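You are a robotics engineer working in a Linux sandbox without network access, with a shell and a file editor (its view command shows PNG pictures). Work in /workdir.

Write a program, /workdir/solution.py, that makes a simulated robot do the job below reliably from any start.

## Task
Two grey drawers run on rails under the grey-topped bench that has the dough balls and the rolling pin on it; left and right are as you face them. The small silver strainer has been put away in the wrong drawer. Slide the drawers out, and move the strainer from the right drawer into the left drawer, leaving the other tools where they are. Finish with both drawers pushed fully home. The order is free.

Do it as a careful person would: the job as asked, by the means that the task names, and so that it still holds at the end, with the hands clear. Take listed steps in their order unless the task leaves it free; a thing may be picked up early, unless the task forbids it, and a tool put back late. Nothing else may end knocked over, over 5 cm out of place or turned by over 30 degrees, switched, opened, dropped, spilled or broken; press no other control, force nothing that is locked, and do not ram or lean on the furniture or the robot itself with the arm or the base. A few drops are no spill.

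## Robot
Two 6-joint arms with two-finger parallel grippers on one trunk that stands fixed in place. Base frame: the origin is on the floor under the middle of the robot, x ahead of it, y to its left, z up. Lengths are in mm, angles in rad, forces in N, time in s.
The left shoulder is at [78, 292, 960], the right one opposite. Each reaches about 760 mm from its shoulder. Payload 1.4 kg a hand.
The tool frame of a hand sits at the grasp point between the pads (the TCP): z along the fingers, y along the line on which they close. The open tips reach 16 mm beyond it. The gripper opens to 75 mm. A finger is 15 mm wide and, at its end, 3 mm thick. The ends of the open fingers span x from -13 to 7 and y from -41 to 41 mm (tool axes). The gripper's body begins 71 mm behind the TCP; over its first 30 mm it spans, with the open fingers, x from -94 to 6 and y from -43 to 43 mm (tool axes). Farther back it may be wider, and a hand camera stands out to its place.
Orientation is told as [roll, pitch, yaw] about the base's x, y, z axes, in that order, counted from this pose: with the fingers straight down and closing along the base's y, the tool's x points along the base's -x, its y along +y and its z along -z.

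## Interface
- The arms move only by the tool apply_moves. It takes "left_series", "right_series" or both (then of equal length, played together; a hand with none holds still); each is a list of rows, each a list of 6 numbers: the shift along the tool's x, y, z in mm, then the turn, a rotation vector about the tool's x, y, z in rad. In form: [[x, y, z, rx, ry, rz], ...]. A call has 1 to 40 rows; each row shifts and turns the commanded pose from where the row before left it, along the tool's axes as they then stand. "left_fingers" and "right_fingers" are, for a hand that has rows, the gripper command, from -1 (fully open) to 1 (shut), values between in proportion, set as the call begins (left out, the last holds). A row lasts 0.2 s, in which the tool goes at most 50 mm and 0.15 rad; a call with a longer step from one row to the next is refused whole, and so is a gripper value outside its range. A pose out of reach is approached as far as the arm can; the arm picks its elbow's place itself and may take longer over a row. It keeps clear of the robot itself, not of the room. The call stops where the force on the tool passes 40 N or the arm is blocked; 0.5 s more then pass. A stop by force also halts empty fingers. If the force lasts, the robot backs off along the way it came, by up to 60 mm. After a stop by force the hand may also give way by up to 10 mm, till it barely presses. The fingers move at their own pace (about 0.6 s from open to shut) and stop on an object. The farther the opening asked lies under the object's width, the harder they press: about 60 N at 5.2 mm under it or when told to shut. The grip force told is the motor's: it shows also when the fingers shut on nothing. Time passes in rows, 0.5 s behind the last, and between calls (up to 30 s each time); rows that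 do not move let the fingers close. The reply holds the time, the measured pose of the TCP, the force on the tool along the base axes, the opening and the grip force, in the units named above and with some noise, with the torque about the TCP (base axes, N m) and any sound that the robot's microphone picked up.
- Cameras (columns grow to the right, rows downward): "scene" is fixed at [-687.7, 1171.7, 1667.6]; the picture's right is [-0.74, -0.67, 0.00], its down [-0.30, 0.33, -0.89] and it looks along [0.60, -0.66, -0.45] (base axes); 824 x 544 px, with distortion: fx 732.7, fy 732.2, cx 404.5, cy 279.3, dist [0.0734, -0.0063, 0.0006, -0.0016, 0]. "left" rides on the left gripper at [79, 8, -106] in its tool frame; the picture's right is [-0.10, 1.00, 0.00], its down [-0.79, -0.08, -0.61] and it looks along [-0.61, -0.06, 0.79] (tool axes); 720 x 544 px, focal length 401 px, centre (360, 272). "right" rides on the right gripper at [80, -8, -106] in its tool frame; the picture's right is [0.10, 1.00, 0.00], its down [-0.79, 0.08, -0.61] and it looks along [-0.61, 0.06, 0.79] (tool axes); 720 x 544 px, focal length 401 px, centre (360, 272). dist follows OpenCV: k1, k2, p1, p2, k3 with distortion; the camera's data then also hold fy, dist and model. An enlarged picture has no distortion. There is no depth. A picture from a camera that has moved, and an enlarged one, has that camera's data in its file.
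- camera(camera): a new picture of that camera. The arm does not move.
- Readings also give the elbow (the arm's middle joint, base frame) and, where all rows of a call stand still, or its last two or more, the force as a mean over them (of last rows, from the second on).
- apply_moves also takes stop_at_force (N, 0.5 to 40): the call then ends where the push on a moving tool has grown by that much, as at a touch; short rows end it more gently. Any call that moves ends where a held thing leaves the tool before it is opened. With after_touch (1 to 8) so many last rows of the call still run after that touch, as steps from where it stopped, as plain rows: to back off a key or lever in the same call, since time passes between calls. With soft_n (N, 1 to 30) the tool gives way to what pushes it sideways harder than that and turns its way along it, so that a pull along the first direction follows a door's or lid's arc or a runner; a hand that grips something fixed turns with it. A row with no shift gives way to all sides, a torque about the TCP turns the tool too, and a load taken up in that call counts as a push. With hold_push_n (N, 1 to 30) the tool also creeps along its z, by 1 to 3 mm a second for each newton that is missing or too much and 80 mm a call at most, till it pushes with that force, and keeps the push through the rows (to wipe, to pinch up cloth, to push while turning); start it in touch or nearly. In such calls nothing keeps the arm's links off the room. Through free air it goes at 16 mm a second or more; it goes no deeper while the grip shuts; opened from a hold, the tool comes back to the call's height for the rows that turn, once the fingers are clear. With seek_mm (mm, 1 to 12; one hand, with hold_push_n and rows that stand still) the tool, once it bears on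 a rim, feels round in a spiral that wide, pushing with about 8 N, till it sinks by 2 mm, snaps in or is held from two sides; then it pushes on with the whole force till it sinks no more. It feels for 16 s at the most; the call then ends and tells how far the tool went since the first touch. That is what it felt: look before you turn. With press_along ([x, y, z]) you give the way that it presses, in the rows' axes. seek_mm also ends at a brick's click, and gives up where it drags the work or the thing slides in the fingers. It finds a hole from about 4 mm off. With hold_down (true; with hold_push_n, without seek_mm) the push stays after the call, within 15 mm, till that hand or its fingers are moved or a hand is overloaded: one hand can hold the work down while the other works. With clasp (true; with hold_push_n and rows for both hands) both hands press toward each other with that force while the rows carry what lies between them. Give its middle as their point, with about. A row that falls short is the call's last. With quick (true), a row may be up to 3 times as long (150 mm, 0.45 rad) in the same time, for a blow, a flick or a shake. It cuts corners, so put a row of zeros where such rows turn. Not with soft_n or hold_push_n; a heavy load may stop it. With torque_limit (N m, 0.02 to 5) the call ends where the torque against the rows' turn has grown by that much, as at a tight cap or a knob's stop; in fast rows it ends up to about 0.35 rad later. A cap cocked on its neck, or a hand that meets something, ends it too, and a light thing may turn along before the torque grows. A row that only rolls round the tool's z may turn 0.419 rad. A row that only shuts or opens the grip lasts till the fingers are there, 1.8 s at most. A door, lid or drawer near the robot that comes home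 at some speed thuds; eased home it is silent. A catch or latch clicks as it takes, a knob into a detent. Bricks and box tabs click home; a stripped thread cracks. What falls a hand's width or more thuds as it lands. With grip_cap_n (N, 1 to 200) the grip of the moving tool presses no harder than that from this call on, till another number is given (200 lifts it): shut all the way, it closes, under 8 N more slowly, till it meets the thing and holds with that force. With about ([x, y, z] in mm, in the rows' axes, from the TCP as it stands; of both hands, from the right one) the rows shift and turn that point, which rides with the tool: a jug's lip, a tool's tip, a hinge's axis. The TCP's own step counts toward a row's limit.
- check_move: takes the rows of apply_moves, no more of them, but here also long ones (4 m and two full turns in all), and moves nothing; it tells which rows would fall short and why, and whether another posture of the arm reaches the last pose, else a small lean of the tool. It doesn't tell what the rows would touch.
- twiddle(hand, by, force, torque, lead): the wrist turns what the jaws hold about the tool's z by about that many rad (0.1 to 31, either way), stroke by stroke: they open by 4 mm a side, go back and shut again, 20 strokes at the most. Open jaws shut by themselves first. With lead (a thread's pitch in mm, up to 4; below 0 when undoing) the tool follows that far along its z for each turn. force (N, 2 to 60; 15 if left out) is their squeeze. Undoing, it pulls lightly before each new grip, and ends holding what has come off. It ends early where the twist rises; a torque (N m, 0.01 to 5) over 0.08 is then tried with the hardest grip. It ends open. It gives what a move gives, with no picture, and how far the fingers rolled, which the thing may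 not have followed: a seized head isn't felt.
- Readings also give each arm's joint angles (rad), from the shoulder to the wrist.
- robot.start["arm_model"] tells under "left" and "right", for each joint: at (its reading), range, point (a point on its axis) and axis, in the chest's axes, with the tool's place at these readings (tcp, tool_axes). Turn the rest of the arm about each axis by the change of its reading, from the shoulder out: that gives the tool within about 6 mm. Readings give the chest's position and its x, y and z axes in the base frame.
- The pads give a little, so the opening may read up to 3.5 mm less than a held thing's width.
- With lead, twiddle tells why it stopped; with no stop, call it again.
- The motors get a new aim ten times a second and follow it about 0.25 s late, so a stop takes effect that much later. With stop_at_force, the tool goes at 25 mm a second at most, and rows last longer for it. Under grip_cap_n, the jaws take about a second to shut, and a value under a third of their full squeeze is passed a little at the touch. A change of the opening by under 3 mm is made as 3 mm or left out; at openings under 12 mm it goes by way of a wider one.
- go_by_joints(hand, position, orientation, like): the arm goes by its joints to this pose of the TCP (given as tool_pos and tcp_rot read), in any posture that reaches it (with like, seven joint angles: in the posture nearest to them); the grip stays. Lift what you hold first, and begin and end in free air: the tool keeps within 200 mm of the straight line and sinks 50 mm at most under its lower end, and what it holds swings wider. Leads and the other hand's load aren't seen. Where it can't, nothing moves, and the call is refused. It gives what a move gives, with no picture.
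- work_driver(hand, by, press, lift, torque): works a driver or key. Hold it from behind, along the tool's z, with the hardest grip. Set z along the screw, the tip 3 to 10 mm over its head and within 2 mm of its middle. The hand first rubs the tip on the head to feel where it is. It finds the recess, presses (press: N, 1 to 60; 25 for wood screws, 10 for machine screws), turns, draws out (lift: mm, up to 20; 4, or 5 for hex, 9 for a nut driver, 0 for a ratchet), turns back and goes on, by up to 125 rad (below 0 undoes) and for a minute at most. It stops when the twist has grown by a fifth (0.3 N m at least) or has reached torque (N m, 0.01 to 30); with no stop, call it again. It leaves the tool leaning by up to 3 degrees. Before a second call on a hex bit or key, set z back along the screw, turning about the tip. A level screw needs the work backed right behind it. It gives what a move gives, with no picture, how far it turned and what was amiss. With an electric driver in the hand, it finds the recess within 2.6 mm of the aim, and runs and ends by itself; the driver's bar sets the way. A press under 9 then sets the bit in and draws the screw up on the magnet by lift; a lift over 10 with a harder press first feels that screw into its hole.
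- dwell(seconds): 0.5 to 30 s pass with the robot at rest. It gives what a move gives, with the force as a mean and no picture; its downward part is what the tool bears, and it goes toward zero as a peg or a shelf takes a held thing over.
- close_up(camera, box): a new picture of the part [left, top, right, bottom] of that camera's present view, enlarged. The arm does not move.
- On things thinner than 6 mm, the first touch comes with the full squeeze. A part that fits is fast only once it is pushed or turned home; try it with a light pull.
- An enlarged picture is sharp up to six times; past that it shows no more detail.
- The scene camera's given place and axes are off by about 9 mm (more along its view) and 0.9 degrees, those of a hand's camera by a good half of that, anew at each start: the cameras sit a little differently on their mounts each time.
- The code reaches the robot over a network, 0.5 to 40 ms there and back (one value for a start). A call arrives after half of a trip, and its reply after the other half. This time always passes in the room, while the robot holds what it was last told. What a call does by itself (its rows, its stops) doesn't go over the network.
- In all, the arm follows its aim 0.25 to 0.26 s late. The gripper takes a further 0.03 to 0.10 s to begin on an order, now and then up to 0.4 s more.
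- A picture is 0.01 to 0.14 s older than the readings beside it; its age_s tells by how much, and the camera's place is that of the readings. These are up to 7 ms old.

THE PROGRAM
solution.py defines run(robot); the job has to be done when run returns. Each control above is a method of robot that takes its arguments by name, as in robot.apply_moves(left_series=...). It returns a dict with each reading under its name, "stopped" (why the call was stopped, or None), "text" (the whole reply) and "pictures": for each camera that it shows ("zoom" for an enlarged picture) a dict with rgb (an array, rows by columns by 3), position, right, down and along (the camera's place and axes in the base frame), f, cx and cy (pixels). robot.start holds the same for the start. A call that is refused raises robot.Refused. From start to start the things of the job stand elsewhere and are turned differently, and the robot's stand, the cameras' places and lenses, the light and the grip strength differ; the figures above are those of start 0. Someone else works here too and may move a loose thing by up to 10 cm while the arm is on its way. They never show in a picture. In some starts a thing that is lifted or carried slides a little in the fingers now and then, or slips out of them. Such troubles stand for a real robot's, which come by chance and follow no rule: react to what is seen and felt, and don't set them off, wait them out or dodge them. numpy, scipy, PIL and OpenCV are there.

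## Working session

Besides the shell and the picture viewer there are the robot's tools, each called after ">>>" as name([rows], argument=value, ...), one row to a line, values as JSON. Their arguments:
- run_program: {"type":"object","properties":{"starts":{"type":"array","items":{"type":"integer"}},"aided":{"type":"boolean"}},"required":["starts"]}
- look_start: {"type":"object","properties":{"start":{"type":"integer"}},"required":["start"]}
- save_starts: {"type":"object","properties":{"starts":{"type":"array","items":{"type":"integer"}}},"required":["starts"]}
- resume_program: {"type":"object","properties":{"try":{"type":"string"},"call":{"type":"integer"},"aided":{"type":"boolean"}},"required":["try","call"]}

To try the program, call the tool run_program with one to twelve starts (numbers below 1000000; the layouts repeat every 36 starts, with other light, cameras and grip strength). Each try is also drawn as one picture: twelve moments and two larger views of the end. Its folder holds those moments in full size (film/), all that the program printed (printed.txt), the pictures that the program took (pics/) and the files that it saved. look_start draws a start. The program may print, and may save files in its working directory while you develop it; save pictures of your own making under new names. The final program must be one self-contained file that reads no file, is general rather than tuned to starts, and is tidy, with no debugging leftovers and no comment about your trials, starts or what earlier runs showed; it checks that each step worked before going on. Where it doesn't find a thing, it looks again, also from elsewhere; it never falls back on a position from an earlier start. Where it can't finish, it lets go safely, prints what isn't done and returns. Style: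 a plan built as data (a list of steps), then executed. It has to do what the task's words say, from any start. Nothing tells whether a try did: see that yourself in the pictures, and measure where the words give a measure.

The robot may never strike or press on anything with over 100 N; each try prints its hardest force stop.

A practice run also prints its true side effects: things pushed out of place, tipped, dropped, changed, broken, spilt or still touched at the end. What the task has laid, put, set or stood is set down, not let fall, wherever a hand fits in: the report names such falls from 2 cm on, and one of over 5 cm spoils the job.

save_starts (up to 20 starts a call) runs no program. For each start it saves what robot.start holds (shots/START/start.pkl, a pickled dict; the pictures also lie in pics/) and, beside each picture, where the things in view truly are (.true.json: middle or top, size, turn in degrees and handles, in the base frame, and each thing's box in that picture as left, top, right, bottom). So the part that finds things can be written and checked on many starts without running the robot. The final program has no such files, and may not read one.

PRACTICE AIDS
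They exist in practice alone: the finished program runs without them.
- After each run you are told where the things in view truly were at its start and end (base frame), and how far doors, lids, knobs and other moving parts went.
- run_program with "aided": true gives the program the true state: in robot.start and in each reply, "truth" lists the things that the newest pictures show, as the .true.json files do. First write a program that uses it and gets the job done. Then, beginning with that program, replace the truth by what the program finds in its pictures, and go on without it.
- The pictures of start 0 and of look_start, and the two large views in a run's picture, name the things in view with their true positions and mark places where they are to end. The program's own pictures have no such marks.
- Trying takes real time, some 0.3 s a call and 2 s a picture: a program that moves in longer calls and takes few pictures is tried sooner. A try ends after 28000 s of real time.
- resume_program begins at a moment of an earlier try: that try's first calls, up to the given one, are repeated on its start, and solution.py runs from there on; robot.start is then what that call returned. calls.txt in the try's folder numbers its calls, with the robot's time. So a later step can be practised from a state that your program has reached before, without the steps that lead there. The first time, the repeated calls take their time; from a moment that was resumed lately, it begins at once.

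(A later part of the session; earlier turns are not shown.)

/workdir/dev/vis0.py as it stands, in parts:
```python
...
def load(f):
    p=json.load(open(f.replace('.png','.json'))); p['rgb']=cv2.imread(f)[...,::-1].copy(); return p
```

View /workdir/pics/a.png

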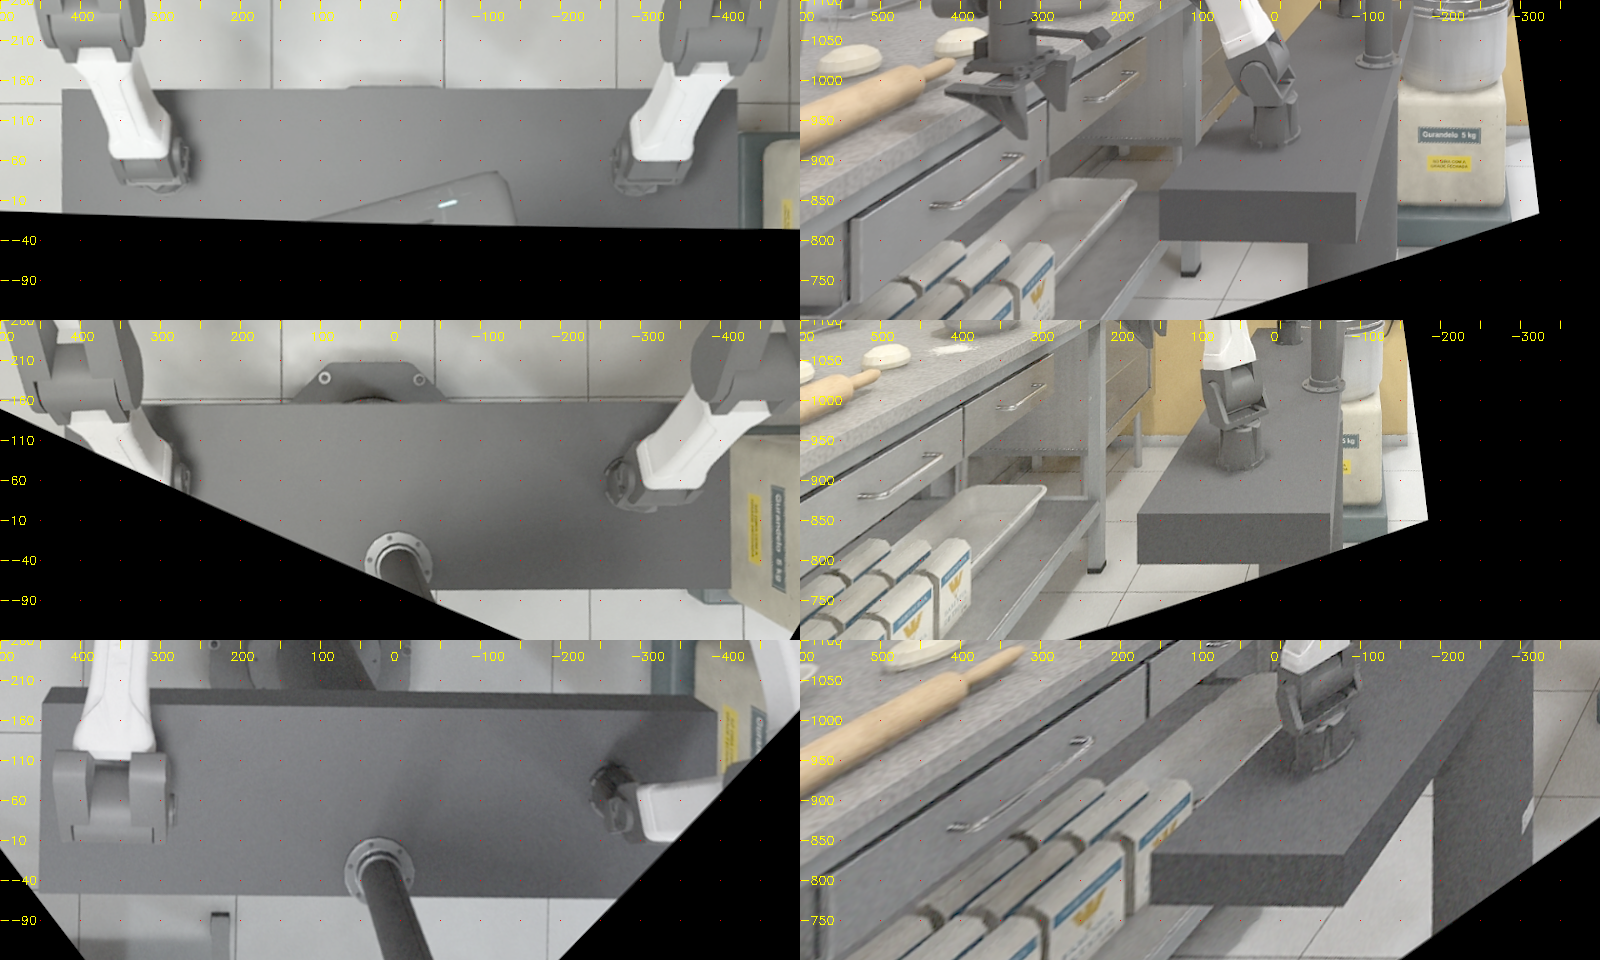

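```bash
cd /workdir/dev && cat > a_base.py <<'EOF'
import itertools
from dataclasses import dataclass

import cv2
import numpy as np
from scipy.spatial.transform import Rotation

# ---------------------------------------------------------------------------------------------
# Geometry. Poses are 4 x 4 matrices; lengths are in mm.
# ---------------------------------------------------------------------------------------------

EX, EY, EZ = np.eye(3)
FINGERS_DOWN = np.diag([-1.0, 1.0, -1.0])


def turn(vector):
    return Rotation.from_rotvec(vector).as_matrix()


def turn_vector(rotation):
    return Rotation.from_matrix(rotation).as_rotvec()


def about(axis, degrees):
    return turn(axis * np.radians(degrees))


def pose(rotation=np.eye(3), position=(0, 0, 0)):
    result = np.eye(4)
    result[:3, :3], result[:3, 3] = rotation, position
    return result


def shifted(poses, shift):
    result = np.array(poses, float)
    result[..., :3, 3] += shift
    return result


def backed(poses, distance):
    """The tool poses drawn back along the fingers."""
    return shifted(poses, -distance * poses[..., :3, 2])


def place(poses, points):
    """Points given in the frame of one or many poses, in the frame of the poses' parent."""
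    return points @ np.swapaxes(poses[..., :3, :3], -1, -2) + poses[..., None, :3, 3]


def unit(vectors):
    return vectors / np.maximum(np.linalg.norm(vectors, axis=-1, keepdims=True), 1e-9)


def grid(*axes):
    return np.array(list(itertools.product(*axes)), float)


def span(reach, step):
    return step * np.arange(-round(reach / step), round(reach / step) + 1)


def between(start, end, step=25.0, step_turn=0.09):
    """Evenly spaced poses after start, up to and including end."""
    shift = end[:3, 3] - start[:3, 3]
    twist = turn_vector(start[:3, :3].T @ end[:3, :3])
    count = int(np.ceil(max(np.linalg.norm(shift) / step, np.linalg.norm(twist) / step_turn, 1)))
    return [pose(start[:3, :3] @ turn(twist * share), start[:3, 3] + shift * share)
            for share in np.arange(1, count + 1) / count]

EOF
cat > c_plan0.py <<'EOF'
SIDE={'left':1,'right':-1}
HANDLE_Z=749.; HANDLE_V=180.; FRONT_U=44.; FRONT_TOP=800.
def gripper_spheres(opening):
    half=opening/2
    out=[]
    for s in (1,-1):
        out+=[(0,s*(half+1.5),13,3),(-4,s*(half+4),-2,6),(-24,s*(half+4),-10,6),(-2,s*(half+7),-22,9),(-45,s*(half+6),-30,8),(-5,s*(half+11),-48,13),(-45,s*(half+11),-52,13),(-88,s*(half+10),-54,12)]
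        out+=[(x,s*32,-76,19) for x in (-8,-44,-80)]
    out+=[(-44,0,z,36) for z in (-105,-135,-165)]+[(87,0,-126,24),(30,0,-126,14)]
    return np.array(out,float)
def arm_shape(hand,T):
    x,z=T[...,:3,0],T[...,:3,2]
    wrist=T[...,:3,3]-166.2*z-44.4*x
    base=np.array([60,300*SIDE[hand],960.])
    out=unit((wrist-base)*[1,1,0])
    pitch=np.arctan2((z*out).sum(-1),z[...,2])%(2*np.pi)
    s,c=np.sin(pitch)[...,None],np.cos(pitch)[...,None]
    axis=s*EZ-c*out
    j4=wrist-74*(s*out+c*EZ)
    rel=j4-base-20*out
    reach=np.linalg.norm(rel,axis=-1)
    bend=np.arccos(np.clip((reach**2-264**2-252.3**2)/(2*264*252.3),-1,1))
    sh=np.arctan2((rel*out).sum(-1),rel[...,2])-np.arctan2(252.3*np.sin(bend),264+252.3*np.cos(bend))
    q3=bend+.24
    q4=pitch-sh-q3
    q5=np.arcsin(np.clip((z*np.cross(EZ,out)).sum(-1),-1,1))
    q6=np.arccos(np.clip(-(x*axis).sum(-1),-1,1))
    margin=np.min([(516-reach)/100,3.05-q3,1.53-np.abs(q4),1.3-np.abs(q5),2.05-q6,sh+1.2],axis=0)
    elbow=base+20*out+264*(np.sin(sh)[...,None]*out+np.cos(sh)[...,None]*EZ)
    pts=np.stack([wrist+68*axis,j4,.7*j4+.3*elbow],-2)
    return margin,pts,np.array([50,48,45.])
def box_gap(P,lo,hi):
    d=np.maximum(lo-P,P-hi)
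    return np.linalg.norm(np.maximum(d,0),axis=-1)+np.minimum(d.max(-1),0)
def room_boxes(slides):
    b=[((15,-2000,850),(900,2000,880)),((70,-2000,880),(900,2000,1010)),((44,-2000,805),(900,2000,850))]
    for name,s in slides.items():
        v=180*SIDE[name]
        b+=[((44-s,v-178,685),(64-s,v+178,800)),((64-s,v-166,685),(440-s,v-158,785)),((64-s,v+158,685),(440-s,v+166,785)),((64-s,v-166,600),(440-s,v+166,696))]
    return np.array(b,float)
def assess(hand,B,T,opening,slides):
    """T in bench frame"""
    Tb=B@T
    margin,pts,rad=arm_shape(hand,Tb)
    sp=gripper_spheres(opening)
    P=np.concatenate([place(Tb,sp[:,:3]),pts],-2); r=np.r_[sp[:,3],rad]
    gap=(box_gap(P,np.array([-80,-430,800]),np.array([160,430,865]))-r).min(-1)
    Q=place(np.linalg.inv(B),P)
    for lo,hi in room_boxes(slides): gap=np.minimum(gap,(box_gap(Q,lo,hi)-r).min(-1))
    return margin,gap
def handle_grips(name):
    opts=grid((1,-1),range(0,66,5),range(-40,41,10))
    T=np.array([pose(about(EY,-t)@about(EX,l)@about(EZ,90*f)@FINGERS_DOWN,(0,180*SIDE[name],749)) for f,t,l in opts])
    return opts,T
def plan_pull(B,name,other):
    opts,T=handle_grips(name); S=np.arange(0,321,10.)
    best=None
    oth='left' if name=='right' else 'right'
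    for hand in SIDE:
        q=[]
        for s in S:
            m,g=assess(hand,B,shifted(T,-s*EX),24,{name:s,oth:other})
            q.append(np.minimum(m/.3,g/12))
        q=np.minimum(np.array(q),1)
        m,g=assess(hand,B,T,40,{name:0,oth:other}); m2,g2=assess(hand,B,backed(T,70),40,{name:0,oth:other})
        q[0]=np.minimum(q[0],np.minimum(np.minimum(m,m2)/.3,np.minimum(g,g2)/12))
        for f in (1,-1):
            k=np.flatnonzero(opts[:,0]==f)
            for mid in (12,16,20):
                a=q[:mid+1,k].min(0)-.002*np.abs(opts[k,1]-42)-.003*np.abs(opts[k,2]); i=a.argmax()
                for end in range(26,33):
                    b=q[mid:end+1,k].min(0)-.002*np.abs(opts[k,1]-opts[k[i],1])-.003*np.abs(opts[k,2]); j=b.argmax()
                    sc=a[i]+b[j]+.008*S[end]+(.2 if hand==name else 0)+(.1 if f==-SIDE[hand] else 0)-.001*abs(mid-16)
                    if best is None or sc>best[0]: best=(sc,hand,[(T[k[i]],0,S[mid]),(T[k[j]],S[mid],S[end])],opts[k[i]],opts[k[j]],a[i],b[j])
    return best
EOF
cat > t6.py <<'EOF'
exec(open('a_base.py').read()); exec(open('c_plan0.py').read())
import json,time
np.set_printoptions(suppress=True,precision=2,linewidth=200)
def bench(s):
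    th={}
    for c in ['scene','left','right']:
        for t in json.load(open(f'../shots/{s%36}/pics/000_{c}.true.json'))['things']: th[t['name']]=t
    r,l=[np.array(th[n+' shaping bench drawer']['handles'][0]) for n in('right','left')]
    v=unit(l-r); return pose(np.c_[np.cross(v,EZ),v,EZ],(l+r)/2*[1,1,0])
if __name__=='__main__':
  seen=set()
  for s in range(36):
    B=bench(s); key=tuple(B[:2,3].round())
    if key in seen: continue
    seen.add(key)
    for n in SIDE:
        t=time.time();b=plan_pull(B,n,0); print(s,B[:2,3],n,b[1],b[2][1][1:],b[3:],round(time.time()-t,1))
EOF
python3 t6.py | sed 's/np.float64//g; s/array//g'
```

```text
0 [572.  50.] left left ((160.0), (320.0)) (([-1., 40.,  0.]), ([-1., 10.,  0.]), (0.996), (0.94)) 0.4
0 [572.  50.] right right ((160.0), (320.0)) (([ 1., 40.,  0.]), ([ 1., 15.,  0.]), (0.996), (0.95)) 0.4
1 [622.   0.] left left ((160.0), (320.0)) (([-1., 40.,  0.]), ([-1., 35.,  0.]), (0.996), (0.99)) 0.4
1 [622.   0.] right right ((160.0), (320.0)) (([ 1., 40.,  0.]), ([ 1., 35.,  0.]), (0.996), (0.99)) 0.4
2 [581.5 369. ] left left ((160.0), (270.0)) (([-1., 40.,  0.]), ([-1., 15., 10.]), (0.996), (0.9199999999999999)) 0.4
2 [581.5 369. ] right left ((160.0), (320.0)) (([ -1.,  55., -20.]), ([ -1.,  55., -10.]), (0.9139999999999999), (0.97)) 0.4
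4 [522.  50.] left left ((160.0), (290.0)) (([-1., 40.,  0.]), ([-1.,  5.,  0.]), (0.996), (0.9299999999999999)) 0.4
4 [522.  50.] right right ((160.0), (290.0)) (([ 1., 40.,  0.]), ([1., 5., 0.]), (0.996), (0.9299999999999999)) 0.4
5 [622. 100.] left left ((160.0), (320.0)) (([-1., 40.,  0.]), ([-1., 15.,  0.]), (0.996), (0.95)) 0.4
5 [622. 100.] right right ((160.0), (320.0)) (([ 1., 40.,  0.]), ([ 1., 35.,  0.]), (0.996), (0.99)) 0.4
6 [572.   0.] left left ((160.0), (320.0)) (([-1., 40.,  0.]), ([-1., 15.,  0.]), (0.996), (0.95)) 0.4
6 [572.   0.] right right ((160.0), (320.0)) (([ 1., 40.,  0.]), ([ 1., 15.,  0.]), (0.996), (0.95)) 0.4
7 [622.  50.] left left ((160.0), (320.0)) (([-1., 40.,  0.]), ([-1., 20.,  0.]), (0.996), (0.96)) 0.4
7 [622.  50.] right right ((160.0), (320.0)) (([ 1., 40.,  0.]), ([ 1., 35.,  0.]), (0.996), (0.99)) 0.4
12 [522. 100.] left left ((120.0), (280.0)) (([-1., 40.,  0.]), ([-1.,  5.,  0.]), (0.996), (0.8660897029722656)) 0.4
12 [522. 100.] right right ((160.0), (290.0)) (([ 1., 40.,  0.]), ([1., 5., 0.]), (0.996), (0.9299999999999999)) 0.4
18 [672. -50.] left left ((160.0), (320.0)) (([-1., 40.,  0.]), ([-1., 40.,  0.]), (0.996), (1.0)) 0.4
18 [672. -50.] right right ((160.0), (320.0)) (([ 1., 40.,  0.]), ([ 1., 35.,  0.]), (0.996), (0.99)) 0.4
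```

```bash
cd /workdir/dev && cat > d_arm0.py <<'EOF'
import pickle
np.set_printoptions(suppress=True,precision=1,linewidth=200)
LOG=[]
def log(*a): LOG.append(' '.join(str(x) for x in a)); open('log.txt','w').write('\n'.join(LOG)+'\n')
class Arm:
    def __init__(s,robot,hand):
        s.robot,s.hand=robot,hand; s.reply=robot.start; s.n=0
        s.sync()
    def read(s,k): return s.reply[f'{s.hand}_{k}']
    @property
    def pose(s): return pose(Rotation.from_euler('xyz',s.read('tcp_rot')).as_matrix()@FINGERS_DOWN,s.read('tool_pos'))
    def sync(s):
        s.aim=s.pose
        s.reply=s.robot.go_by_joints(hand=s.hand,position=s.read('tool_pos'),orientation=s.read('tcp_rot'),like=s.read('joint angles'))
    def follow(s,poses,opening=None,**o):
        if opening is not None: o[s.hand+'_fingers']=1-opening/37.5
        for k in range(0,len(poses),40):
            rows=[]
            for P in poses[k:k+40]:
                d=np.linalg.inv(s.aim)@P; rows.append([*map(float,d[:3,3]),*map(float,turn_vector(d[:3,:3]))]); s.aim=P
            s.reply=s.robot.apply_moves(**{s.hand+'_series':rows},**o)
            e=s.pose
            extra=[l for l in s.reply['text'].split('\n') if not l.startswith(('left_','right_','chest','head','clock','stops so')) and 'joints allow' not in l]
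            log(s.hand,s.reply['clock'],e[:3,3],'lag',e[:3,3]-s.aim[:3,3],np.degrees(turn_vector(e[:3,:3]@s.aim[:3,:3].T)),'F',s.read('wrist_force'),'op',s.read('opening'),s.read('grip_force'),extra)
            if s.reply['stopped']:
                s.aim=s.pose; return False
        return True
    def move(s,G,step=25,opening=None,**o): return s.follow(between(s.aim,G,step),opening,**o)
    def settle(s,G):
        for k in range(2):
            e=G[:3,3]-s.pose[:3,3]
            if np.linalg.norm(e)<2: break
            s.move(shifted(s.aim,e))
    def fingers(s,opening,**o): return s.follow([s.aim],opening,**o)
    def pic(s,tag):
        r=s.robot.camera(camera=s.hand)
        p=dict(r['pictures'][s.hand]); p.update(opening=s.read('opening'),tool=s.pose,hand=s.hand,truth=r.get('truth'),joints=s.read('joint angles'))
        pickle.dump(p,open(f'v_{tag}.pkl','wb')); return r
EOF
cat > e4.py <<'EOF'
def slide(arm,d,dist):
    p0=arm.pose[:3,3]
    for k in range(6):
        left=dist-(arm.pose[:3,3]-p0)@d
        if left<3: break
        if not arm.move(shifted(arm.aim,d*left),step=10): log('STOP'); break
    gone=(arm.pose[:3,3]-p0)@d
    arm.move(pose(arm.aim[:3,:3],arm.pose[:3,3]),step=10)
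    return gone
def run(robot):
    th={t['name']:t for t in robot.start['truth']}
    r,l=[np.array(th[n+' shaping bench drawer']['handles'][0]) for n in('right','left')]
    v=unit(l-r); B=pose(np.c_[np.cross(v,EZ),v,EZ],(l+r)/2*[1,1,0]); u=B[:3,0]
    arms={h:Arm(robot,h) for h in SIDE}
    home={h:pose(about(EY,-25)@FINGERS_DOWN,(330,250*SIDE[h],980)) for h in SIDE}
    for h,a in arms.items():
        a.move(home[h],opening=75); a.pic(h+'_home_open'); a.fingers(0); a.pic(h+'_home')
    slides={'left':0,'right':0}; plans={}
    for name in ('right','left'):
        pl=plans[name]=plan_pull(B,name,max(slides.values())); a=arms[pl[1]]; st=pl[2]
        log('OPEN',name,pl[1],pl[3:5],st[1][1:])
        G=B@st[0][0]; pre=backed(G,70)
        a.move(pose(pre[:3,:3],np.r_[(pre[:3,3]-40*u)[:2],930]),opening=40)
        a.move(pre); a.settle(pre); a.pic(name+'_pre')
        a.move(G,step=10); a.settle(G)
        for T,s0,s1 in st:
            if s0:
                a.fingers(26); a.move(pose((B@T)[:3,:3],a.aim[:3,3]))
            a.fingers(0)
            slides[name]+=slide(a,-u,min(s1,316)-slides[name])
            log('slid',slides[name],[t['now'] for t in a.reply.get('truth',[]) if t['name']==name+' shaping bench drawer'])
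        a.fingers(26)
        a.move(backed(a.aim,30),step=10); a.move(shifted(a.aim,50*EZ)); a.pic(name+'_left_handle')
        a.move(shifted(a.aim,(960-a.aim[2,3])*EZ+40*u)); a.move(home[a.hand],opening=0)
    for name in ('right','left'):
        a=arms[plans[name][1]]
        for tag,dv,op in (('c',0,75),('l',90,0),('r',-90,0)):
            c=np.array([250-slides[name]-105,180*SIDE[name]+dv,965])
            opts=[B@pose(about(EY,-t)@about(EZ,y)@FINGERS_DOWN,c) for t in(10,20) for y in (0,-30,30)]
            G=next((g for g in opts if arm_shape(a.hand,g)[0]>.1),None)
            if G is None: log('no view',name,tag); continue
            a.move(G,opening=op); a.pic(f'{name}_top_{tag}')
        a.move(home[a.hand],opening=0)
    for name in ('left','right'):
        pl=plans[name]; a=arms[pl[1]]; st=pl[2]
        log('CLOSE',name)
        G=B@shifted(st[1][0],-slides[name]*EX); pre=shifted(backed(G,30),40*EZ)
        a.move(shifted(pre,(960-pre[2,3])*EZ+40*u),opening=26); a.move(pre); a.settle(pre); a.pic(name+'_reclose')
        a.move(backed(G,30),step=10); a.move(G,step=10); a.settle(G); a.fingers(0)
        slides[name]-=slide(a,u,slides[name]-st[1][1])
        a.fingers(26); a.move(pose((B@st[0][0])[:3,:3],a.aim[:3,3])); a.fingers(0)
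        p0=a.pose[:3,3]
        a.move(shifted(a.aim,u*slides[name]),step=10)
        for k in range(5):
            q=a.pose[:3,3]
            if not a.move(shifted(a.aim,u*12),step=4): break
            log('slid',slides[name]-(a.pose[:3,3]-p0)@u,[t['now'] for t in a.reply.get('truth',[]) if t['name']==name+' shaping bench drawer'])
            if (a.pose[:3,3]-q)@u<2: break
        a.move(pose(a.aim[:3,:3],a.pose[:3,3]),step=10)
        a.fingers(36); a.move(backed(a.aim,70),step=10); a.pic(name+'_closed')
        a.move(shifted(a.aim,(930-a.aim[2,3])*EZ-40*u)); a.move(home[a.hand],opening=0)
EOF
cat a_base.py c_plan0.py d_arm0.py e4.py > ../solution.py
```

```text
(no output)
```

>>> run_program(starts=[12,2], aided=true)

```text
start 12: the program ran to its end; ended at 177 s after 125 calls; force stops 1, the hardest at 40 N; side effects: none; picture: runs/007_start12/film.png
truly, at the start (base frame, mm): right shaping bench drawer middle [690.0, -80.0, 723.0], slid to 0.0 (shut 0.0, open 320.0); left shaping bench drawer middle [690.0, 280.0, 723.0], slid to 0.0 (shut 0.0, open 320.0); rolling pin middle [640.0, 430.0, 908.0], turned -90.0 degrees; flour bowl middle [700.0, -180.0, 915.0], turned -180.0 degrees; dough ball middle [720.0, 100.0, 899.0]; dough in a tub middle [750.0, -450.0, 907.0], turned 180.0 degrees; dough tub middle [750.0, -450.0, 944.0], turned -90.0 degrees; dough tub lid middle [750.0, -450.0, 1003.0], turned -90.0 degrees; pastry brush middle [770.0, 500.0, 886.0], turned -100.0 degrees; wooden spatula middle [772.0, 380.0, 702.0], turned -178.0 degrees; flour scoop middle [772.0, 180.0, 717.0], turned 179.0 degrees; dough ball middle [830.0, 200.0, 899.0]
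truly, at the end (base frame, mm): right shaping bench drawer middle [690.0, -80.0, 723.0], slid to -0.0 (shut 0.0, open 320.0); left shaping bench drawer middle [690.0, 280.0, 723.0], slid to 0.0 (shut 0.0, open 320.0); rolling pin middle [640.0, 430.0, 908.0], turned -90.0 degrees; flour bowl middle [700.0, -180.0, 915.0], turned -180.0 degrees; dough ball middle [720.0, 100.0, 899.0]
truly, parts that move: right shaping bench drawer slides from 0 (shut) to 320 (open) mm: 0 at the start, 0 to 269.5 on the way, -0 at the end; left shaping bench drawer slides from 0 (shut) to 320 (open) mm: 0 at the start, 0 to 256.9 on the way, 0 at the end

start 2: the program ran to its end; ended at 171 s after 118 calls; force stops 0; side effects: none; picture: runs/007_start2/film.png
truly, at the start (base frame, mm): right shaping bench drawer middle [827.0, 360.0, 723.0], slid to 0.0 (shut 0.0, open 320.0); left shaping bench drawer middle [573.0, 615.0, 723.0], slid to 0.0 (shut 0.0, open 320.0); dough ball middle [721.0, 509.0, 899.0]; rolling pin middle [431.0, 686.0, 908.0], turned -45.0 degrees
truly, at the end (base frame, mm): right shaping bench drawer middle [827.0, 360.0, 723.0], slid to 0.0 (shut 0.0, open 320.0); left shaping bench drawer middle [573.0, 615.0, 723.0], slid to -0.0 (shut 0.0, open 320.0); tea strainer middle [890.0, 433.0, 720.0], turned 51.0 degrees
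truly, parts that move: right shaping bench drawer slides from 0 (shut) to 320 (open) mm: 0 at the start, 0 to 299.2 on the way, 0 at the end; left shaping bench drawer slides from 0 (shut) to 320 (open) mm: 0 at the start, 0 to 263.2 on the way, -0 at the end
```

```bash
cd /workdir/runs; d=$(ls -d *start12 | tail -1); cut -c1-260 $d/log.txt | sed 's/  */ /g' | grep -v '^left' | head -70
```

```text
right 6.0 [ 329.7 -249. 979.9] lag [-0.3 1. -0.1] [0.2 0.2 0.1] F [4.6, -0.9, 1.9] op 75.0 0.0 []
right 7.4 [ 329.2 -249.4 979.5] lag [-0.8 0.6 -0.5] [0.2 0.2 0.1] F [0.3, -0.6, 0.2] op 0.0 40.9 []
OPEN right right (array([ 1., 40., 0.]), array([1., 5., 0.])) (np.float64(160.0), np.float64(290.0))
right 12.2 [436.3 -82.2 930.6] lag [-0.7 -2.2 0.6] [ 0.4 0.3 -0.3] F [1.7, 2.1, 1.0] op 40.1 0.0 []
right 13.9 [473. -81.4 806.1] lag [-4. -1.4 3.5] [-0.1 0.1 -0.2] F [-5.1, -3.4, 2.4] op 40.1 0.2 []
right 14.6 [477.5 -79.3 802.2] lag [-3.5 -0.7 3.1] [-0.1 0.1 -0.1] F [-3.6, -2.5, 1.3] op 40.1 0.1 []
right 16.5 [519.3 -80. 752.2] lag [-2.7 0. 3.2] [ 0. 0. -0.2] F [-5.7, -2.6, 3.8] op 40.1 0.2 []
right 17.2 [521.6 -80.4 749.2] lag [-3.1 -0.4 3.4] [ 0. 0.1 -0.2] F [-3.3, -2.6, 2.5] op 40.1 0.1 []
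right 18.4 [524. -78.6 750.4] lag [-0.7 1.4 4.6] [-0.1 -0.3 0.1] F [-3.7, -2.1, 2.6] op 11.4 52.9 []
right 22.1 [382.3 -74.2 750. ] lag [17.6 5.8 4.2] [ 1. -2.2 0.9] F [9.6, 0.0, 0.5] op 11.4 53.4 []
right 23.0 [362.7 -73.8 750. ] lag [16.3 6.2 4.2] [ 1. -2.1 0.9] F [10.8, 1.1, -1.2] op 11.4 52.3 []
right 23.9 [364.1 -75. 749.8] lag [ 1.4 -1.2 -0.2] [ 0. -0.6 0.2] F [-0.8, -2.1, -0.1] op 11.4 53.0 []
slid 161.3 [156.9]
right 24.8 [363.1 -77.3 749.2] lag [ 0.4 -3.5 -0.8] [-0.5 -0.3 0.2] F [-1.1, -2.8, -0.7] op 26.4 0.1 []
right 26.7 [361.5 -73.8 752.5] lag [-1.2 0. 2.5] [-0.1 -0.7 -0.3] F [-2.9, -2.4, 1.6] op 26.4 0.0 []
right 27.6 [364.3 -73.7 752.5] lag [1.6 0.1 2.5] [ 0.2 -0.7 0.7] F [-2.4, -2.2, 1.1] op 11.8 52.8 []
right 30.8 [266.2 -70.5 752.6] lag [32.2 3.3 2.6] [ 0.4 -6.3 1.2] F [9.7, -1.0, -1.1] op 11.8 52.9 []
right 31.9 [246.7 -70.5 752.8] lag [43.3 3.3 2.8] [ 0.4 -6.2 1.2] F [10.0, 1.1, 0.5] op 11.8 53.3 ["right hand out of reach, approached as far as the arm can: row 3 (row 3: the arm would meet the robot's body; short by 5.0 mm and 0.0 rad)"]
right 32.6 [245.8 -70.6 752.9] lag [53.5 3.2 2.9] [ 0.4 -6.1 1.2] F [9.1, 0.9, 0.1] op 11.8 52.9 ["right hand out of reach, approached as far as the arm can: row 1 (row 1: the arm would meet the robot's body; short by 5.0 mm and 0.0 rad)"]
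right 33.3 [245.7 -70.7 752.9] lag [63.6 3.1 2.9] [ 0.4 -6.1 1.2] F [10.2, 0.0, -0.6] op 11.8 52.4 ["right hand out of reach, approached as far as the arm can: row 1 (row 1: the arm would meet the robot's body; short by 5.0 mm and 0.0 rad)"]
right 34.0 [245.7 -70.7 752.9] lag [73.7 3.1 2.9] [ 0.4 -6.1 1.2] F [10.8, 1.7, 0.0] op 11.8 53.0 ["right hand out of reach, approached as far as the arm can: row 1 (row 1: the arm would meet the robot's body; short by 5.0 mm and 0.0 rad)"]
right 34.8 [245.7 -70.7 752.9] lag [83.8 3.1 2.9] [ 0.4 -6.1 1.2] F [8.8, 0.5, -0.2] op 11.8 53.7 ["right hand out of reach, approached as far as the arm can: row 1 (row 1: the arm would meet the robot's body; short by 5.0 mm and 0.0 rad)"]
right 37.1 [263.5 -74.3 751.7] lag [17.8 -3.6 -1.2] [-0.6 6.9 1.2] F [-11.1, -1.3, 1.0] op 12.0 52.3 []
slid 279.90000000000003 [259.2]
right 38.0 [266.3 -75. 752.4] lag [20.6 -4.3 -0.5] [-0.9 6.4 1.7] F [-10.3, -1.7, 1.8] op 25.1 0.0 []
right 39.1 [276.9 -77.1 775.6] lag [33.8 -6.4 -7.2] [-1.5 4.4 1.2] F [-5.6, -1.5, -1.8] op 25.6 0.0 []
right 40.0 [290.6 -72.1 828.1] lag [47.5 -1.4 -4.7] [-0.2 1.1 0.5] F [0.4, -0.7, -3.7] op 25.8 0.0 []
right 41.8 [333.5 -72. 959.1] lag [50.4 -1.3 -0.9] [ 0.4 0.2 -0.2] F [0.1, 0.9, -0.6] op 25.8 0.1 []
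right 45.9 [ 384.2 -250.5 979.8] lag [54.2 -0.5 -0.2] [-0.3 0.7 0.7] F [3.0, 1.5, 1.5] op 0.0 40.1 []
OPEN left left (array([-1., 40., 0.]), array([-1., 5., 0.])) (np.float64(120.0), np.float64(280.0))
slid 118.70000000000005 [114.7]
slid 265.50000000000006 [244.0]
right 88.5 [439. -83.7 968.3] lag [51.9 -3.7 3.3] [-0.2 -0.5 0.1] F [-9.0, -6.1, -3.7] op 75.0 0.0 []
right 90.2 [438. -0.9 968.1] lag [ 50.9 -10.9 3.1] [ 0.4 -0.6 2.8] F [-3.1, -3.4, -0.8] op 0.0 37.1 ['right hand out of reach, approached as far as the arm can: row 6 (row 6: joint 4 at its end (1 is at the shoulder); short by 9.0 mm and 0.035 rad)']
right 92.3 [ 445.8 -179.1 959.7] lag [58.7 -9.1 -5.3] [-0.6 0.3 2.5] F [8.5, 2.3, 2.0] op 0.0 36.9 []
right 93.7 [ 394.3 -261.1 977.2] lag [ 64.3 -11.1 -2.8] [-0.4 0. 2.5] F [6.0, 2.4, 2.3] op 0.0 36.4 []
CLOSE left
CLOSE right
right 142.6 [335.3 -94.9 955.8] lag [ 55.8 -14.9 -4.2] [-0.1 0.1 1.9] F [-5.2, -6.1, -2.7] op 26.0 0.2 []
right 144.3 [297.5 -94.6 818.7] lag [ 58. -14.6 -0.2] [0.3 0. 2.6] F [-0.4, -0.9, 3.0] op 26.0 0.0 []
right 145.4 [235.6 -84.6 813.1] lag [ 54.1 -19.2 -6. ] [-0.7 0.9 2.6] F [2.6, 3.2, -0.7] op 26.0 0.1 []
right 146.2 [237.6 -81.4 817.1] lag [ 52.2 -20.6 -7.8] [-0.7 0.9 2.6] F [-1.6, -2.3, -0.3] op 26.0 0.1 []
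right 148.3 [280.4 -97.2 780.5] lag [ 40.9 -17.2 1.6] [-0.7 2.3 2.4] F [-8.1, -0.7, 6.0] op 25.6 0.1 []
right 149.4 [ 274.2 -102.6 756.8] lag [ 32.1 -22.6 7.8] [-2.4 4.6 2.2] F [-7.9, 1.8, 11.0] op 25.3 0.0 []
right 150.3 [265.5 -74.6 738.7] lag [ 55.5 -17.2 -2.5] [0.1 0.3 2.4] F [0.4, -1.4, 2.7] op 26.0 0.0 []
right 151.2 [259.5 -76.6 743.5] lag [ 72.9 -13.8 -8. ] [ 0.9 -3.2 2. ] F [6.2, 1.8, -3.7] op 26.4 2.4 []
right 152.2 [264.5 -76.5 744.4] lag [ 77.9 -13.7 -7.1] [ 1. -4.6 1.6] F [7.5, 2.5, 0.2] op 11.0 52.9 []
right 155.1 [318.9 -80.6 742.1] lag [ 12.4 -17.8 -9.4] [-0.6 8.3 1.3] F [-14.0, -5.0, 3.6] op 10.8 53.1 []
right 157.0 [384.2 -81.3 742. ] lag [ 12.2 -18.5 -9.5] [-1.1 8.9 1.4] F [-12.8, -5.4, 1.7] op 10.8 52.7 []
right 158.1 [391. -83.2 741.2] lag [ 6.8 -1.9 -0.8] [-0.5 8.7 1.4] F [-12.3, 3.0, 6.8] op 10.8 53.1 []
right 159.0 [401.8 -83.2 740.6] lag [17.6 -1.9 -1.4] [-0.1 6.7 2.5] F [-10.9, 0.9, 4.3] op 25.1 0.0 []
right 160.9 [421.2 -93.4 720.8] lag [ 37. -12.1 -21.2] [-0.5 5.5 3.5] F [-1.3, 2.3, -1.8] op 25.5 0.1 []
right 161.9 [428. -92.4 725.4] lag [ 43.8 -11.1 -16.6] [1.3 3.2 1.7] F [1.0, 3.0, -0.1] op 7.6 52.5 []
right 165.8 [541.2 -94.7 724. ] lag [ -3.2 -13.4 -18. ] [-1.2 7.1 0.1] F [-0.2, 0.1, 0.3] op 7.4 52.9 ['the right forearm leant on something, up to 50 N', 'heard: thud', 'hardest press of base, trunk or arm so far: 49 N', 'stopped in row 17 (right hand): the
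right 166.9 [542. -95.8 722.7] lag [-11.2 -1.1 -1.3] [-0.1 0.2 -0.1] F [-27.5, -20.7, 4.6] op 7.4 53.3 ['the right forearm leant on something, up to 43 N', 'hardest press of base, trunk or arm so far: 49 N']
slid 46.200000000000045 [0.0]
right 167.8 [541.4 -95.3 723.4] lag [-0.6 0.5 0.7] [-0. 0.2 -0.2] F [-5.6, -3.9, 0.5] op 7.4 52.9 ['the right forearm leant on something, up to 44 N', 'hardest press of base, trunk or arm so far: 49 N']
right 169.1 [532.8 -95.2 719.5] lag [-9.2 0.6 -3.2] [-0.5 2.2 0.2] F [-2.0, 0.3, 1.3] op 35.3 0.0 ['the right forearm leant on something, up to 17 N', 'hardest press of base, trunk or arm so far: 49 N']
right 171.1 [508.5 -95.5 774.7] lag [ 4.6 -0.8 -6.7] [0.1 0.5 0.3] F [2.9, 1.8, -3.3] op 35.5 0.1 ['hardest press of base, trunk or arm so far: 49 N']
right 173.0 [465.3 -96.1 920. ] lag [ 1.4 -1.4 -10. ] [-0.4 0.9 0.3] F [1.1, -0.8, -2.4] op 35.5 0.0 ['hardest press of base, trunk or arm so far: 49 N']
right 177.1 [ 335.5 -250.4 978.7] lag [ 5.5 -0.4 -1.3] [-0.7 -0.4 0.5] F [3.8, 2.0, 2.5] op 0.0 40.2 ['hardest press of base, trunk or arm so far: 49 N']
```

```bash
cd /workdir/runs; ls -la --time-style=full-iso 007_start12 007_start2 | awk '{print $7,$9}' | tr '\n' ' ' | cut -c1-1500; echo; cut -c1-230 007_start2/log.txt | sed 's/  */ /g; s/\[\]//' | awk 'NR>4 && NR<22 || /CLOSE right/ {p=1} p&&NR<22{print} /CLOSE right/{q=1} q{print} /reach|heard/&&!q{print}'
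```

```text
    10:23:04.205656813 . 10:15:02.293639199 .. 00:00:00.000000000 calls.txt 10:23:04.193656812 film 00:00:00.000000000 film.png 10:22:37.129313776 log.txt 10:22:28.040100387 pics 10:15:01.129016005 printed.txt 10:15:00.873673260 solution.py 10:20:44.095352613 v_left_closed.pkl 10:15:08.344069185 v_left_home.pkl 10:15:06.425639350 v_left_home_open.pkl 10:18:19.445854305 v_left_left_handle.pkl 10:16:59.626975032 v_left_pre.pkl 10:19:27.779056402 v_left_reclose.pkl 10:18:55.542106393 v_left_top_c.pkl 10:18:59.358409866 v_left_top_l.pkl 10:19:05.066261505 v_left_top_r.pkl 10:22:28.056786396 v_right_closed.pkl 10:15:13.538344566 v_right_home.pkl 10:15:11.414241742 v_right_home_open.pkl 10:16:27.135196949 v_right_left_handle.pkl 10:15:24.034539610 v_right_pre.pkl 10:21:17.289531684 v_right_reclose.pkl 10:18:38.714921846 v_right_top_c.pkl 10:18:43.004961890 v_right_top_l.pkl 10:18:49.037068471 v_right_top_r.pkl       10:22:45.729656138 . 10:15:02.293639199 .. 00:00:00.000000000 calls.txt 10:22:45.713656137 film 00:00:00.000000000 film.png 10:22:18.076979911 log.txt 10:22:11.153866624 pics 10:15:02.556227410 printed.txt 10:15:02.299896635 solution.py 10:20:29.208803040 v_left_closed.pkl 10:15:10.459037529 v_left_home.pkl 10:15:08.384784773 v_left_home_open.pkl 10:17:53.243476036 v_left_left_handle.pkl 10:16:49.136016228 v_left_pre.pkl 10:18:58.235442803 v_left_reclose.pkl 10:18:29.877646786 v_left_top_c.pkl 10:18:34.012781666 v_left_top_l.pkl 10:18:39.421897794 v_left_top_r.pkl 10:22

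OPEN right left (array([ -1., 55., -20.]), array([ -1., 55., -10.])) (np.float64(160.0), np.float64(320.0))
left 11.2 [624. 192.5 934.8] lag [-1.8 0.1 4.8] [-0.5 0.1 -0. ] F [-9.3, 5.3, 0.3] op 39.9 0.0 
left 13.0 [650.6 219.2 789. ] lag [-3.4 -1.5 2.3] [0. 0.3 0.4] F [-10.0, 3.3, 4.2] op 39.9 0.1 
left 13.7 [654.4 220.3 787.5] lag [-3.1 -1.9 3. ] [0.1 0.1 0.3] F [-5.8, 1.9, 2.1] op 39.9 0.1 
left 15.7 [709.4 240.4 756.3] lag [ 0.4 -1.6 7.3] [-0.2 -0.8 0.3] F [-10.4, 2.2, 3.4] op 39.9 0.0 
left 16.6 [707.7 241.9 747.6] lag [-1. -1.6 5.9] [-0. -0.1 0.3] F [-13.1, 2.7, 5.3] op 39.9 0.0 
left 17.6 [710.9 242.1 751.1] lag [ 2.2 -1.4 9.4] [-0. -1.4 0.3] F [-1.0, -1.3, 1.3] op 11.8 54.8 
left 21.3 [622.8 149.9 751.4] lag [27.1 19.7 9.7] [-1.8 -3.3 0.4] F [15.8, 3.4, 0.5] op 11.8 55.0 
left 22.6 [601.7 129. 751.4] lag [28.9 21.8 9.7] [-1.3 -3.1 1. ] F [16.9, 4.3, -0.3] op 11.8 55.3 
left 24.1 [603.5 132.8 751.3] lag [ 1.8 3.8 -0.1] [-0.7 -1.4 1. ] F [-6.5, 4.6, 1.0] op 11.8 55.5 
slid 157.19495199828452 [149.4]
left 25.4 [603.8 133.5 751.3] lag [ 2.1 4.5 -0.1] [-0.7 -1.4 1.2] F [0.0, 0.0, -0.4] op 25.8 0.1 
left 26.4 [603.7 130. 756.5] lag [2. 1. 5.1] [-0.6 -0. -0.2] F [-8.0, 6.7, 2.8] op 25.8 0.0 
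left 27.3 [602.2 128.1 754. ] lag [ 0.5 -0.9 2.6] [-1.5 -0.8 0.5] F [-2.4, 0.2, 1.4] op 11.8 54.7 
left 31.1 [517.5 42.8 755. ] lag [27.9 26.3 3.6] [ 0.1 -1.3 2.2] F [8.3, 12.3, 0.3] op 11.8 54.8 
left 32.4 [492.3 17.3 755.2] lag [29.9 28.2 3.8] [ 0.9 -1.5 2.8] F [7.9, 14.4, -0.2] op 11.8 54.8 
left 34.0 [495.2 20.3 755.1] lag [ 2.9 3. -0.1] [ 0.3 -2.2 1.2] F [4.7, -8.4, 0.5] op 11.8 55.0 
left 121.5 [458.1 503.1 744.3] lag [-26.1 -24.8 -2.8] [-3.3 5.2 2.3] F [-16.9, -15.8, 16.6] op 10.6 55.0 ['heard: thud']
CLOSE right
left 135.2 [495.7 34.8 964. ] lag [ 0.3 -0.1 4. ] [-0.9 0.2 0.1] F [-6.5, 9.8, -2.7] op 25.8 0.1 
left 137.2 [466.2 9.2 807.4] lag [-1. 2.6 1.5] [-0.1 0.8 -0.1] F [-1.8, 3.5, 2.6] op 25.8 0.1 
left 137.9 [468.2 4.8 807. ] lag [0. 0.9 2.5] [-0.6 0.5 -0.1] F [-2.9, 6.4, 0.6] op 25.8 0.0 
left 138.7 [468. 4.5 807. ] lag [ 0.8 -1.2 3.6] [-0.7 0.4 -0.1] F [-1.4, 4.1, 1.0] op 25.8 0.1 
left 140.1 [468.2 4.8 771.8] lag [ 1. -1.8 5.9] [-1.1 0. -0.1] F [0.2, -0.5, 1.5] op 25.8 0.1 
left 141.4 [488. 16.5 756.5] lag [ 0. -3.5 7.5] [-1. -0.5 -0.1] F [-0.4, 0.2, 1.5] op 25.8 0.0 
left 142.1 [489.8 20.5 751.1] lag [ 1.9 -3.1 9.6] [-0.8 -0.9 -0.1] F [2.4, -4.8, 0.7] op 26.2 0.4 
left 142.9 [489.2 19.8 750.6] lag [ 3.1 -3.3 11.2] [-0.8 -0.9 -0.1] F [-0.4, -0.4, 3.8] op 26.2 0.8 
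left 143.8 [492. 21.8 755.4] lag [ 5.9 -1.3 16. ] [ 0. -2.6 0.2] F [-2.7, 3.4, 4.2] op 11.8 55.4 
left 147.6 [575.5 108.5 754.2] lag [-18.7 -23.2 14.8] [ 0.1 -1.8 0.3] F [-17.9, -1.2, 7.6] op 11.8 54.3 
left 148.9 [599. 132. 753.9] lag [-18.5 -23. 14.5] [ 0.3 -1.6 0.8] F [-19.1, -1.8, 8.3] op 11.8 55.2 
left 150.2 [598.1 129.7 755.8] lag [-0.9 -2.3 1.9] [ 0.1 -1.9 1. ] F [4.0, -5.5, -1.8] op 11.8 55.1 
left 151.6 [597.9 128.9 755.6] lag [-1.1 -3.1 1.7] [ 0. -2.1 1.1] F [-1.7, 0.6, 0.4] op 25.8 0.1 
left 152.6 [595.8 133.8 747.4] lag [-3.2 1.8 -6.5] [0.6 0.4 0.6] F [4.9, -3.8, -3.5] op 25.8 0.1 
left 153.5 [598.3 134.5 752.2] lag [-0.7 2.5 -1.7] [ 0.2 -0.8 1.1] F [3.2, -1.8, 0.3] op 11.8 55.0 
left 157.2 [690.6 229.6 750.9] lag [-21.1 -15.5 -3. ] [0.1 2.1 2.9] F [-19.3, -3.4, 7.3] op 11.8 55.3 
left 158.4 [700.5 239.3 751.1] lag [-19.6 -14.3 -2.8] [0.2 2.1 3.1] F [-19.8, -2.1, 6.6] op 11.8 54.7 
slid 13.292192625929289 [10.6]
left 159.9 [708.2 246.9 750.6] lag [-20.4 -15.2 -3.3] [0.3 2.5 3.3] F [-30.0, -0.4, 10.2] op 11.8 55.1 ['heard: thud']
slid 2.4736186732853582 [-0.0]
left 161.1 [709. 248.2 750.4] lag [-28.1 -22.4 -3.5] [0.3 4.2 4. ] F [-27.1, -4.2, 9.8] op 12.2 55.2 
slid 0.9880026959679356 [-0.0]
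left 162.4 [708.6 246.2 751.7] lag [-0.4 -2. 1.3] [ 0. -0.7 1.5] F [10.9, -6.4, -0.1] op 11.8 54.2 
left 164.2 [707.7 245. 751.1] lag [-1.3 -3.2 0.7] [ 0.1 -0.8 1.5] F [3.3, -1.3, -1.3] op 35.7 0.0 
left 166.1 [652.1 229.1 777.4] lag [ -1.9 2.2 -10.7] [ 0.3 1.2 -0.3] F [8.5, -2.5, -3.9] op 35.7 0.0 
left 167.9 [622.5 202.7 916.3] lag [ -3.3 4.1 -13.7] [ 0.3 1.2 -0.3] F [0.6, -0.2, -3.1] op 35.7 0.2 
left 171.2 [334. 251.3 979.9] lag [ 4. 1.3 -0.1] [ 0.5 -0.5 -0.4] F [3.0, -1.7, 1.1] op 0.0 42.2 
```

View /workdir/runs/007_start2/film.png

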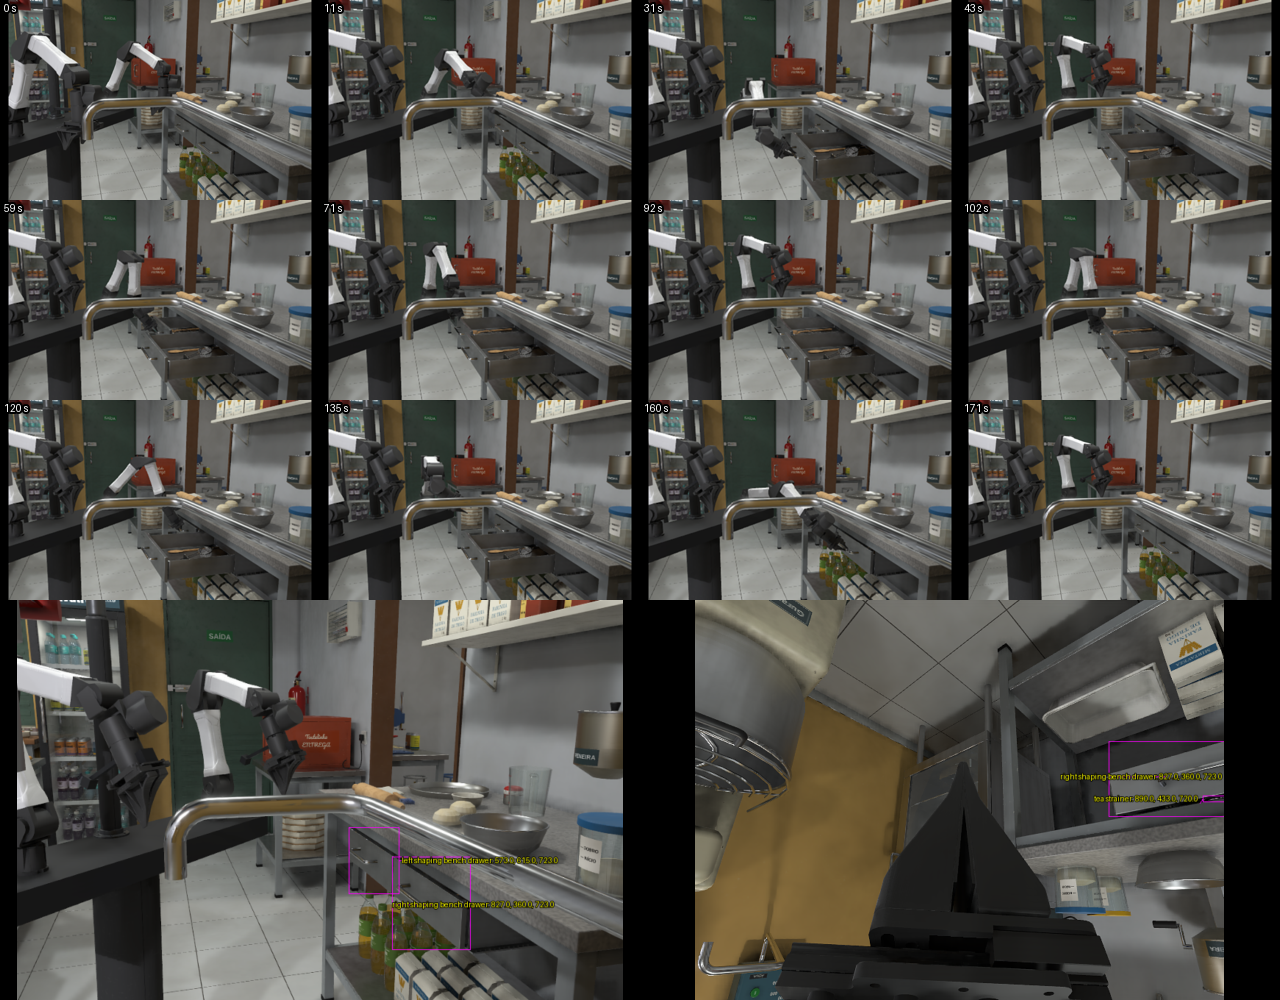

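```bash
cd /workdir/dev && python3 - <<'EOF'
s=open('d_arm0.py').read()
s=s.replace("""            rows=[]
            for P in poses[k:k+40]:
                d=np.linalg.inv(s.aim)@P; rows.append([*map(float,d[:3,3]),*map(float,turn_vector(d[:3,:3]))]); s.aim=P
""","""            rows=[];A=s.aim;chunk=poses[k:k+40]
            for P in chunk:
                d=np.linalg.inv(A)@P; rows.append([*map(float,d[:3,3]),*map(float,turn_vector(d[:3,:3]))]); A=P
            t=s.robot.check_move(**{s.hand+'_series':rows})['text']
            short=re.search(r'fall short: rows? (\\d+)',t)
            if short:
                log('SHORT',len(rows),t); rows=rows[:int(short[1])-1]
                if not rows: return False
            elif 'every row' not in t: log('??',t)
            s.aim=chunk[len(rows)-1]
""").replace("s.aim=s.pose; return False\n","s.aim=s.pose; return False\n            if short: return False\n").replace("import pickle","import pickle,re")
open('d_arm0.py','w').write(s)
s=open('c_plan0.py').read().replace("opts[k,1]-42","opts[k,1]-50")
open('c_plan0.py','w').write(s)
s=open('e4.py').read()
s=s[:s.index("    for name in ('left','right'):\n        pl=plans")]
s=s.replace("min(s1,316)-slides[name])","s1+(12 if s0 else 0)-slides[name])").replace("if left<3: break","if left<3: break\n        q=arm.pose[:3,3]").replace("log('STOP'); break","log('STOP'); break\n        if (arm.pose[:3,3]-q)@d<left*.3: break")
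s=s.replace("    for name in ('right','left'):\n        a=arms[plans","    slides={n:s-14 for n,s in slides.items()}\n    for name in ('right','left'):\n        a=arms[plans")
s=s.replace("shifted(a.aim,50*EZ)","shifted(a.aim,40*EZ)")
open('e4.py','w').write(s)
EOF
cat a_base.py c_plan0.py d_arm0.py e4.py > ../solution.py
```

```text
(no output)
```

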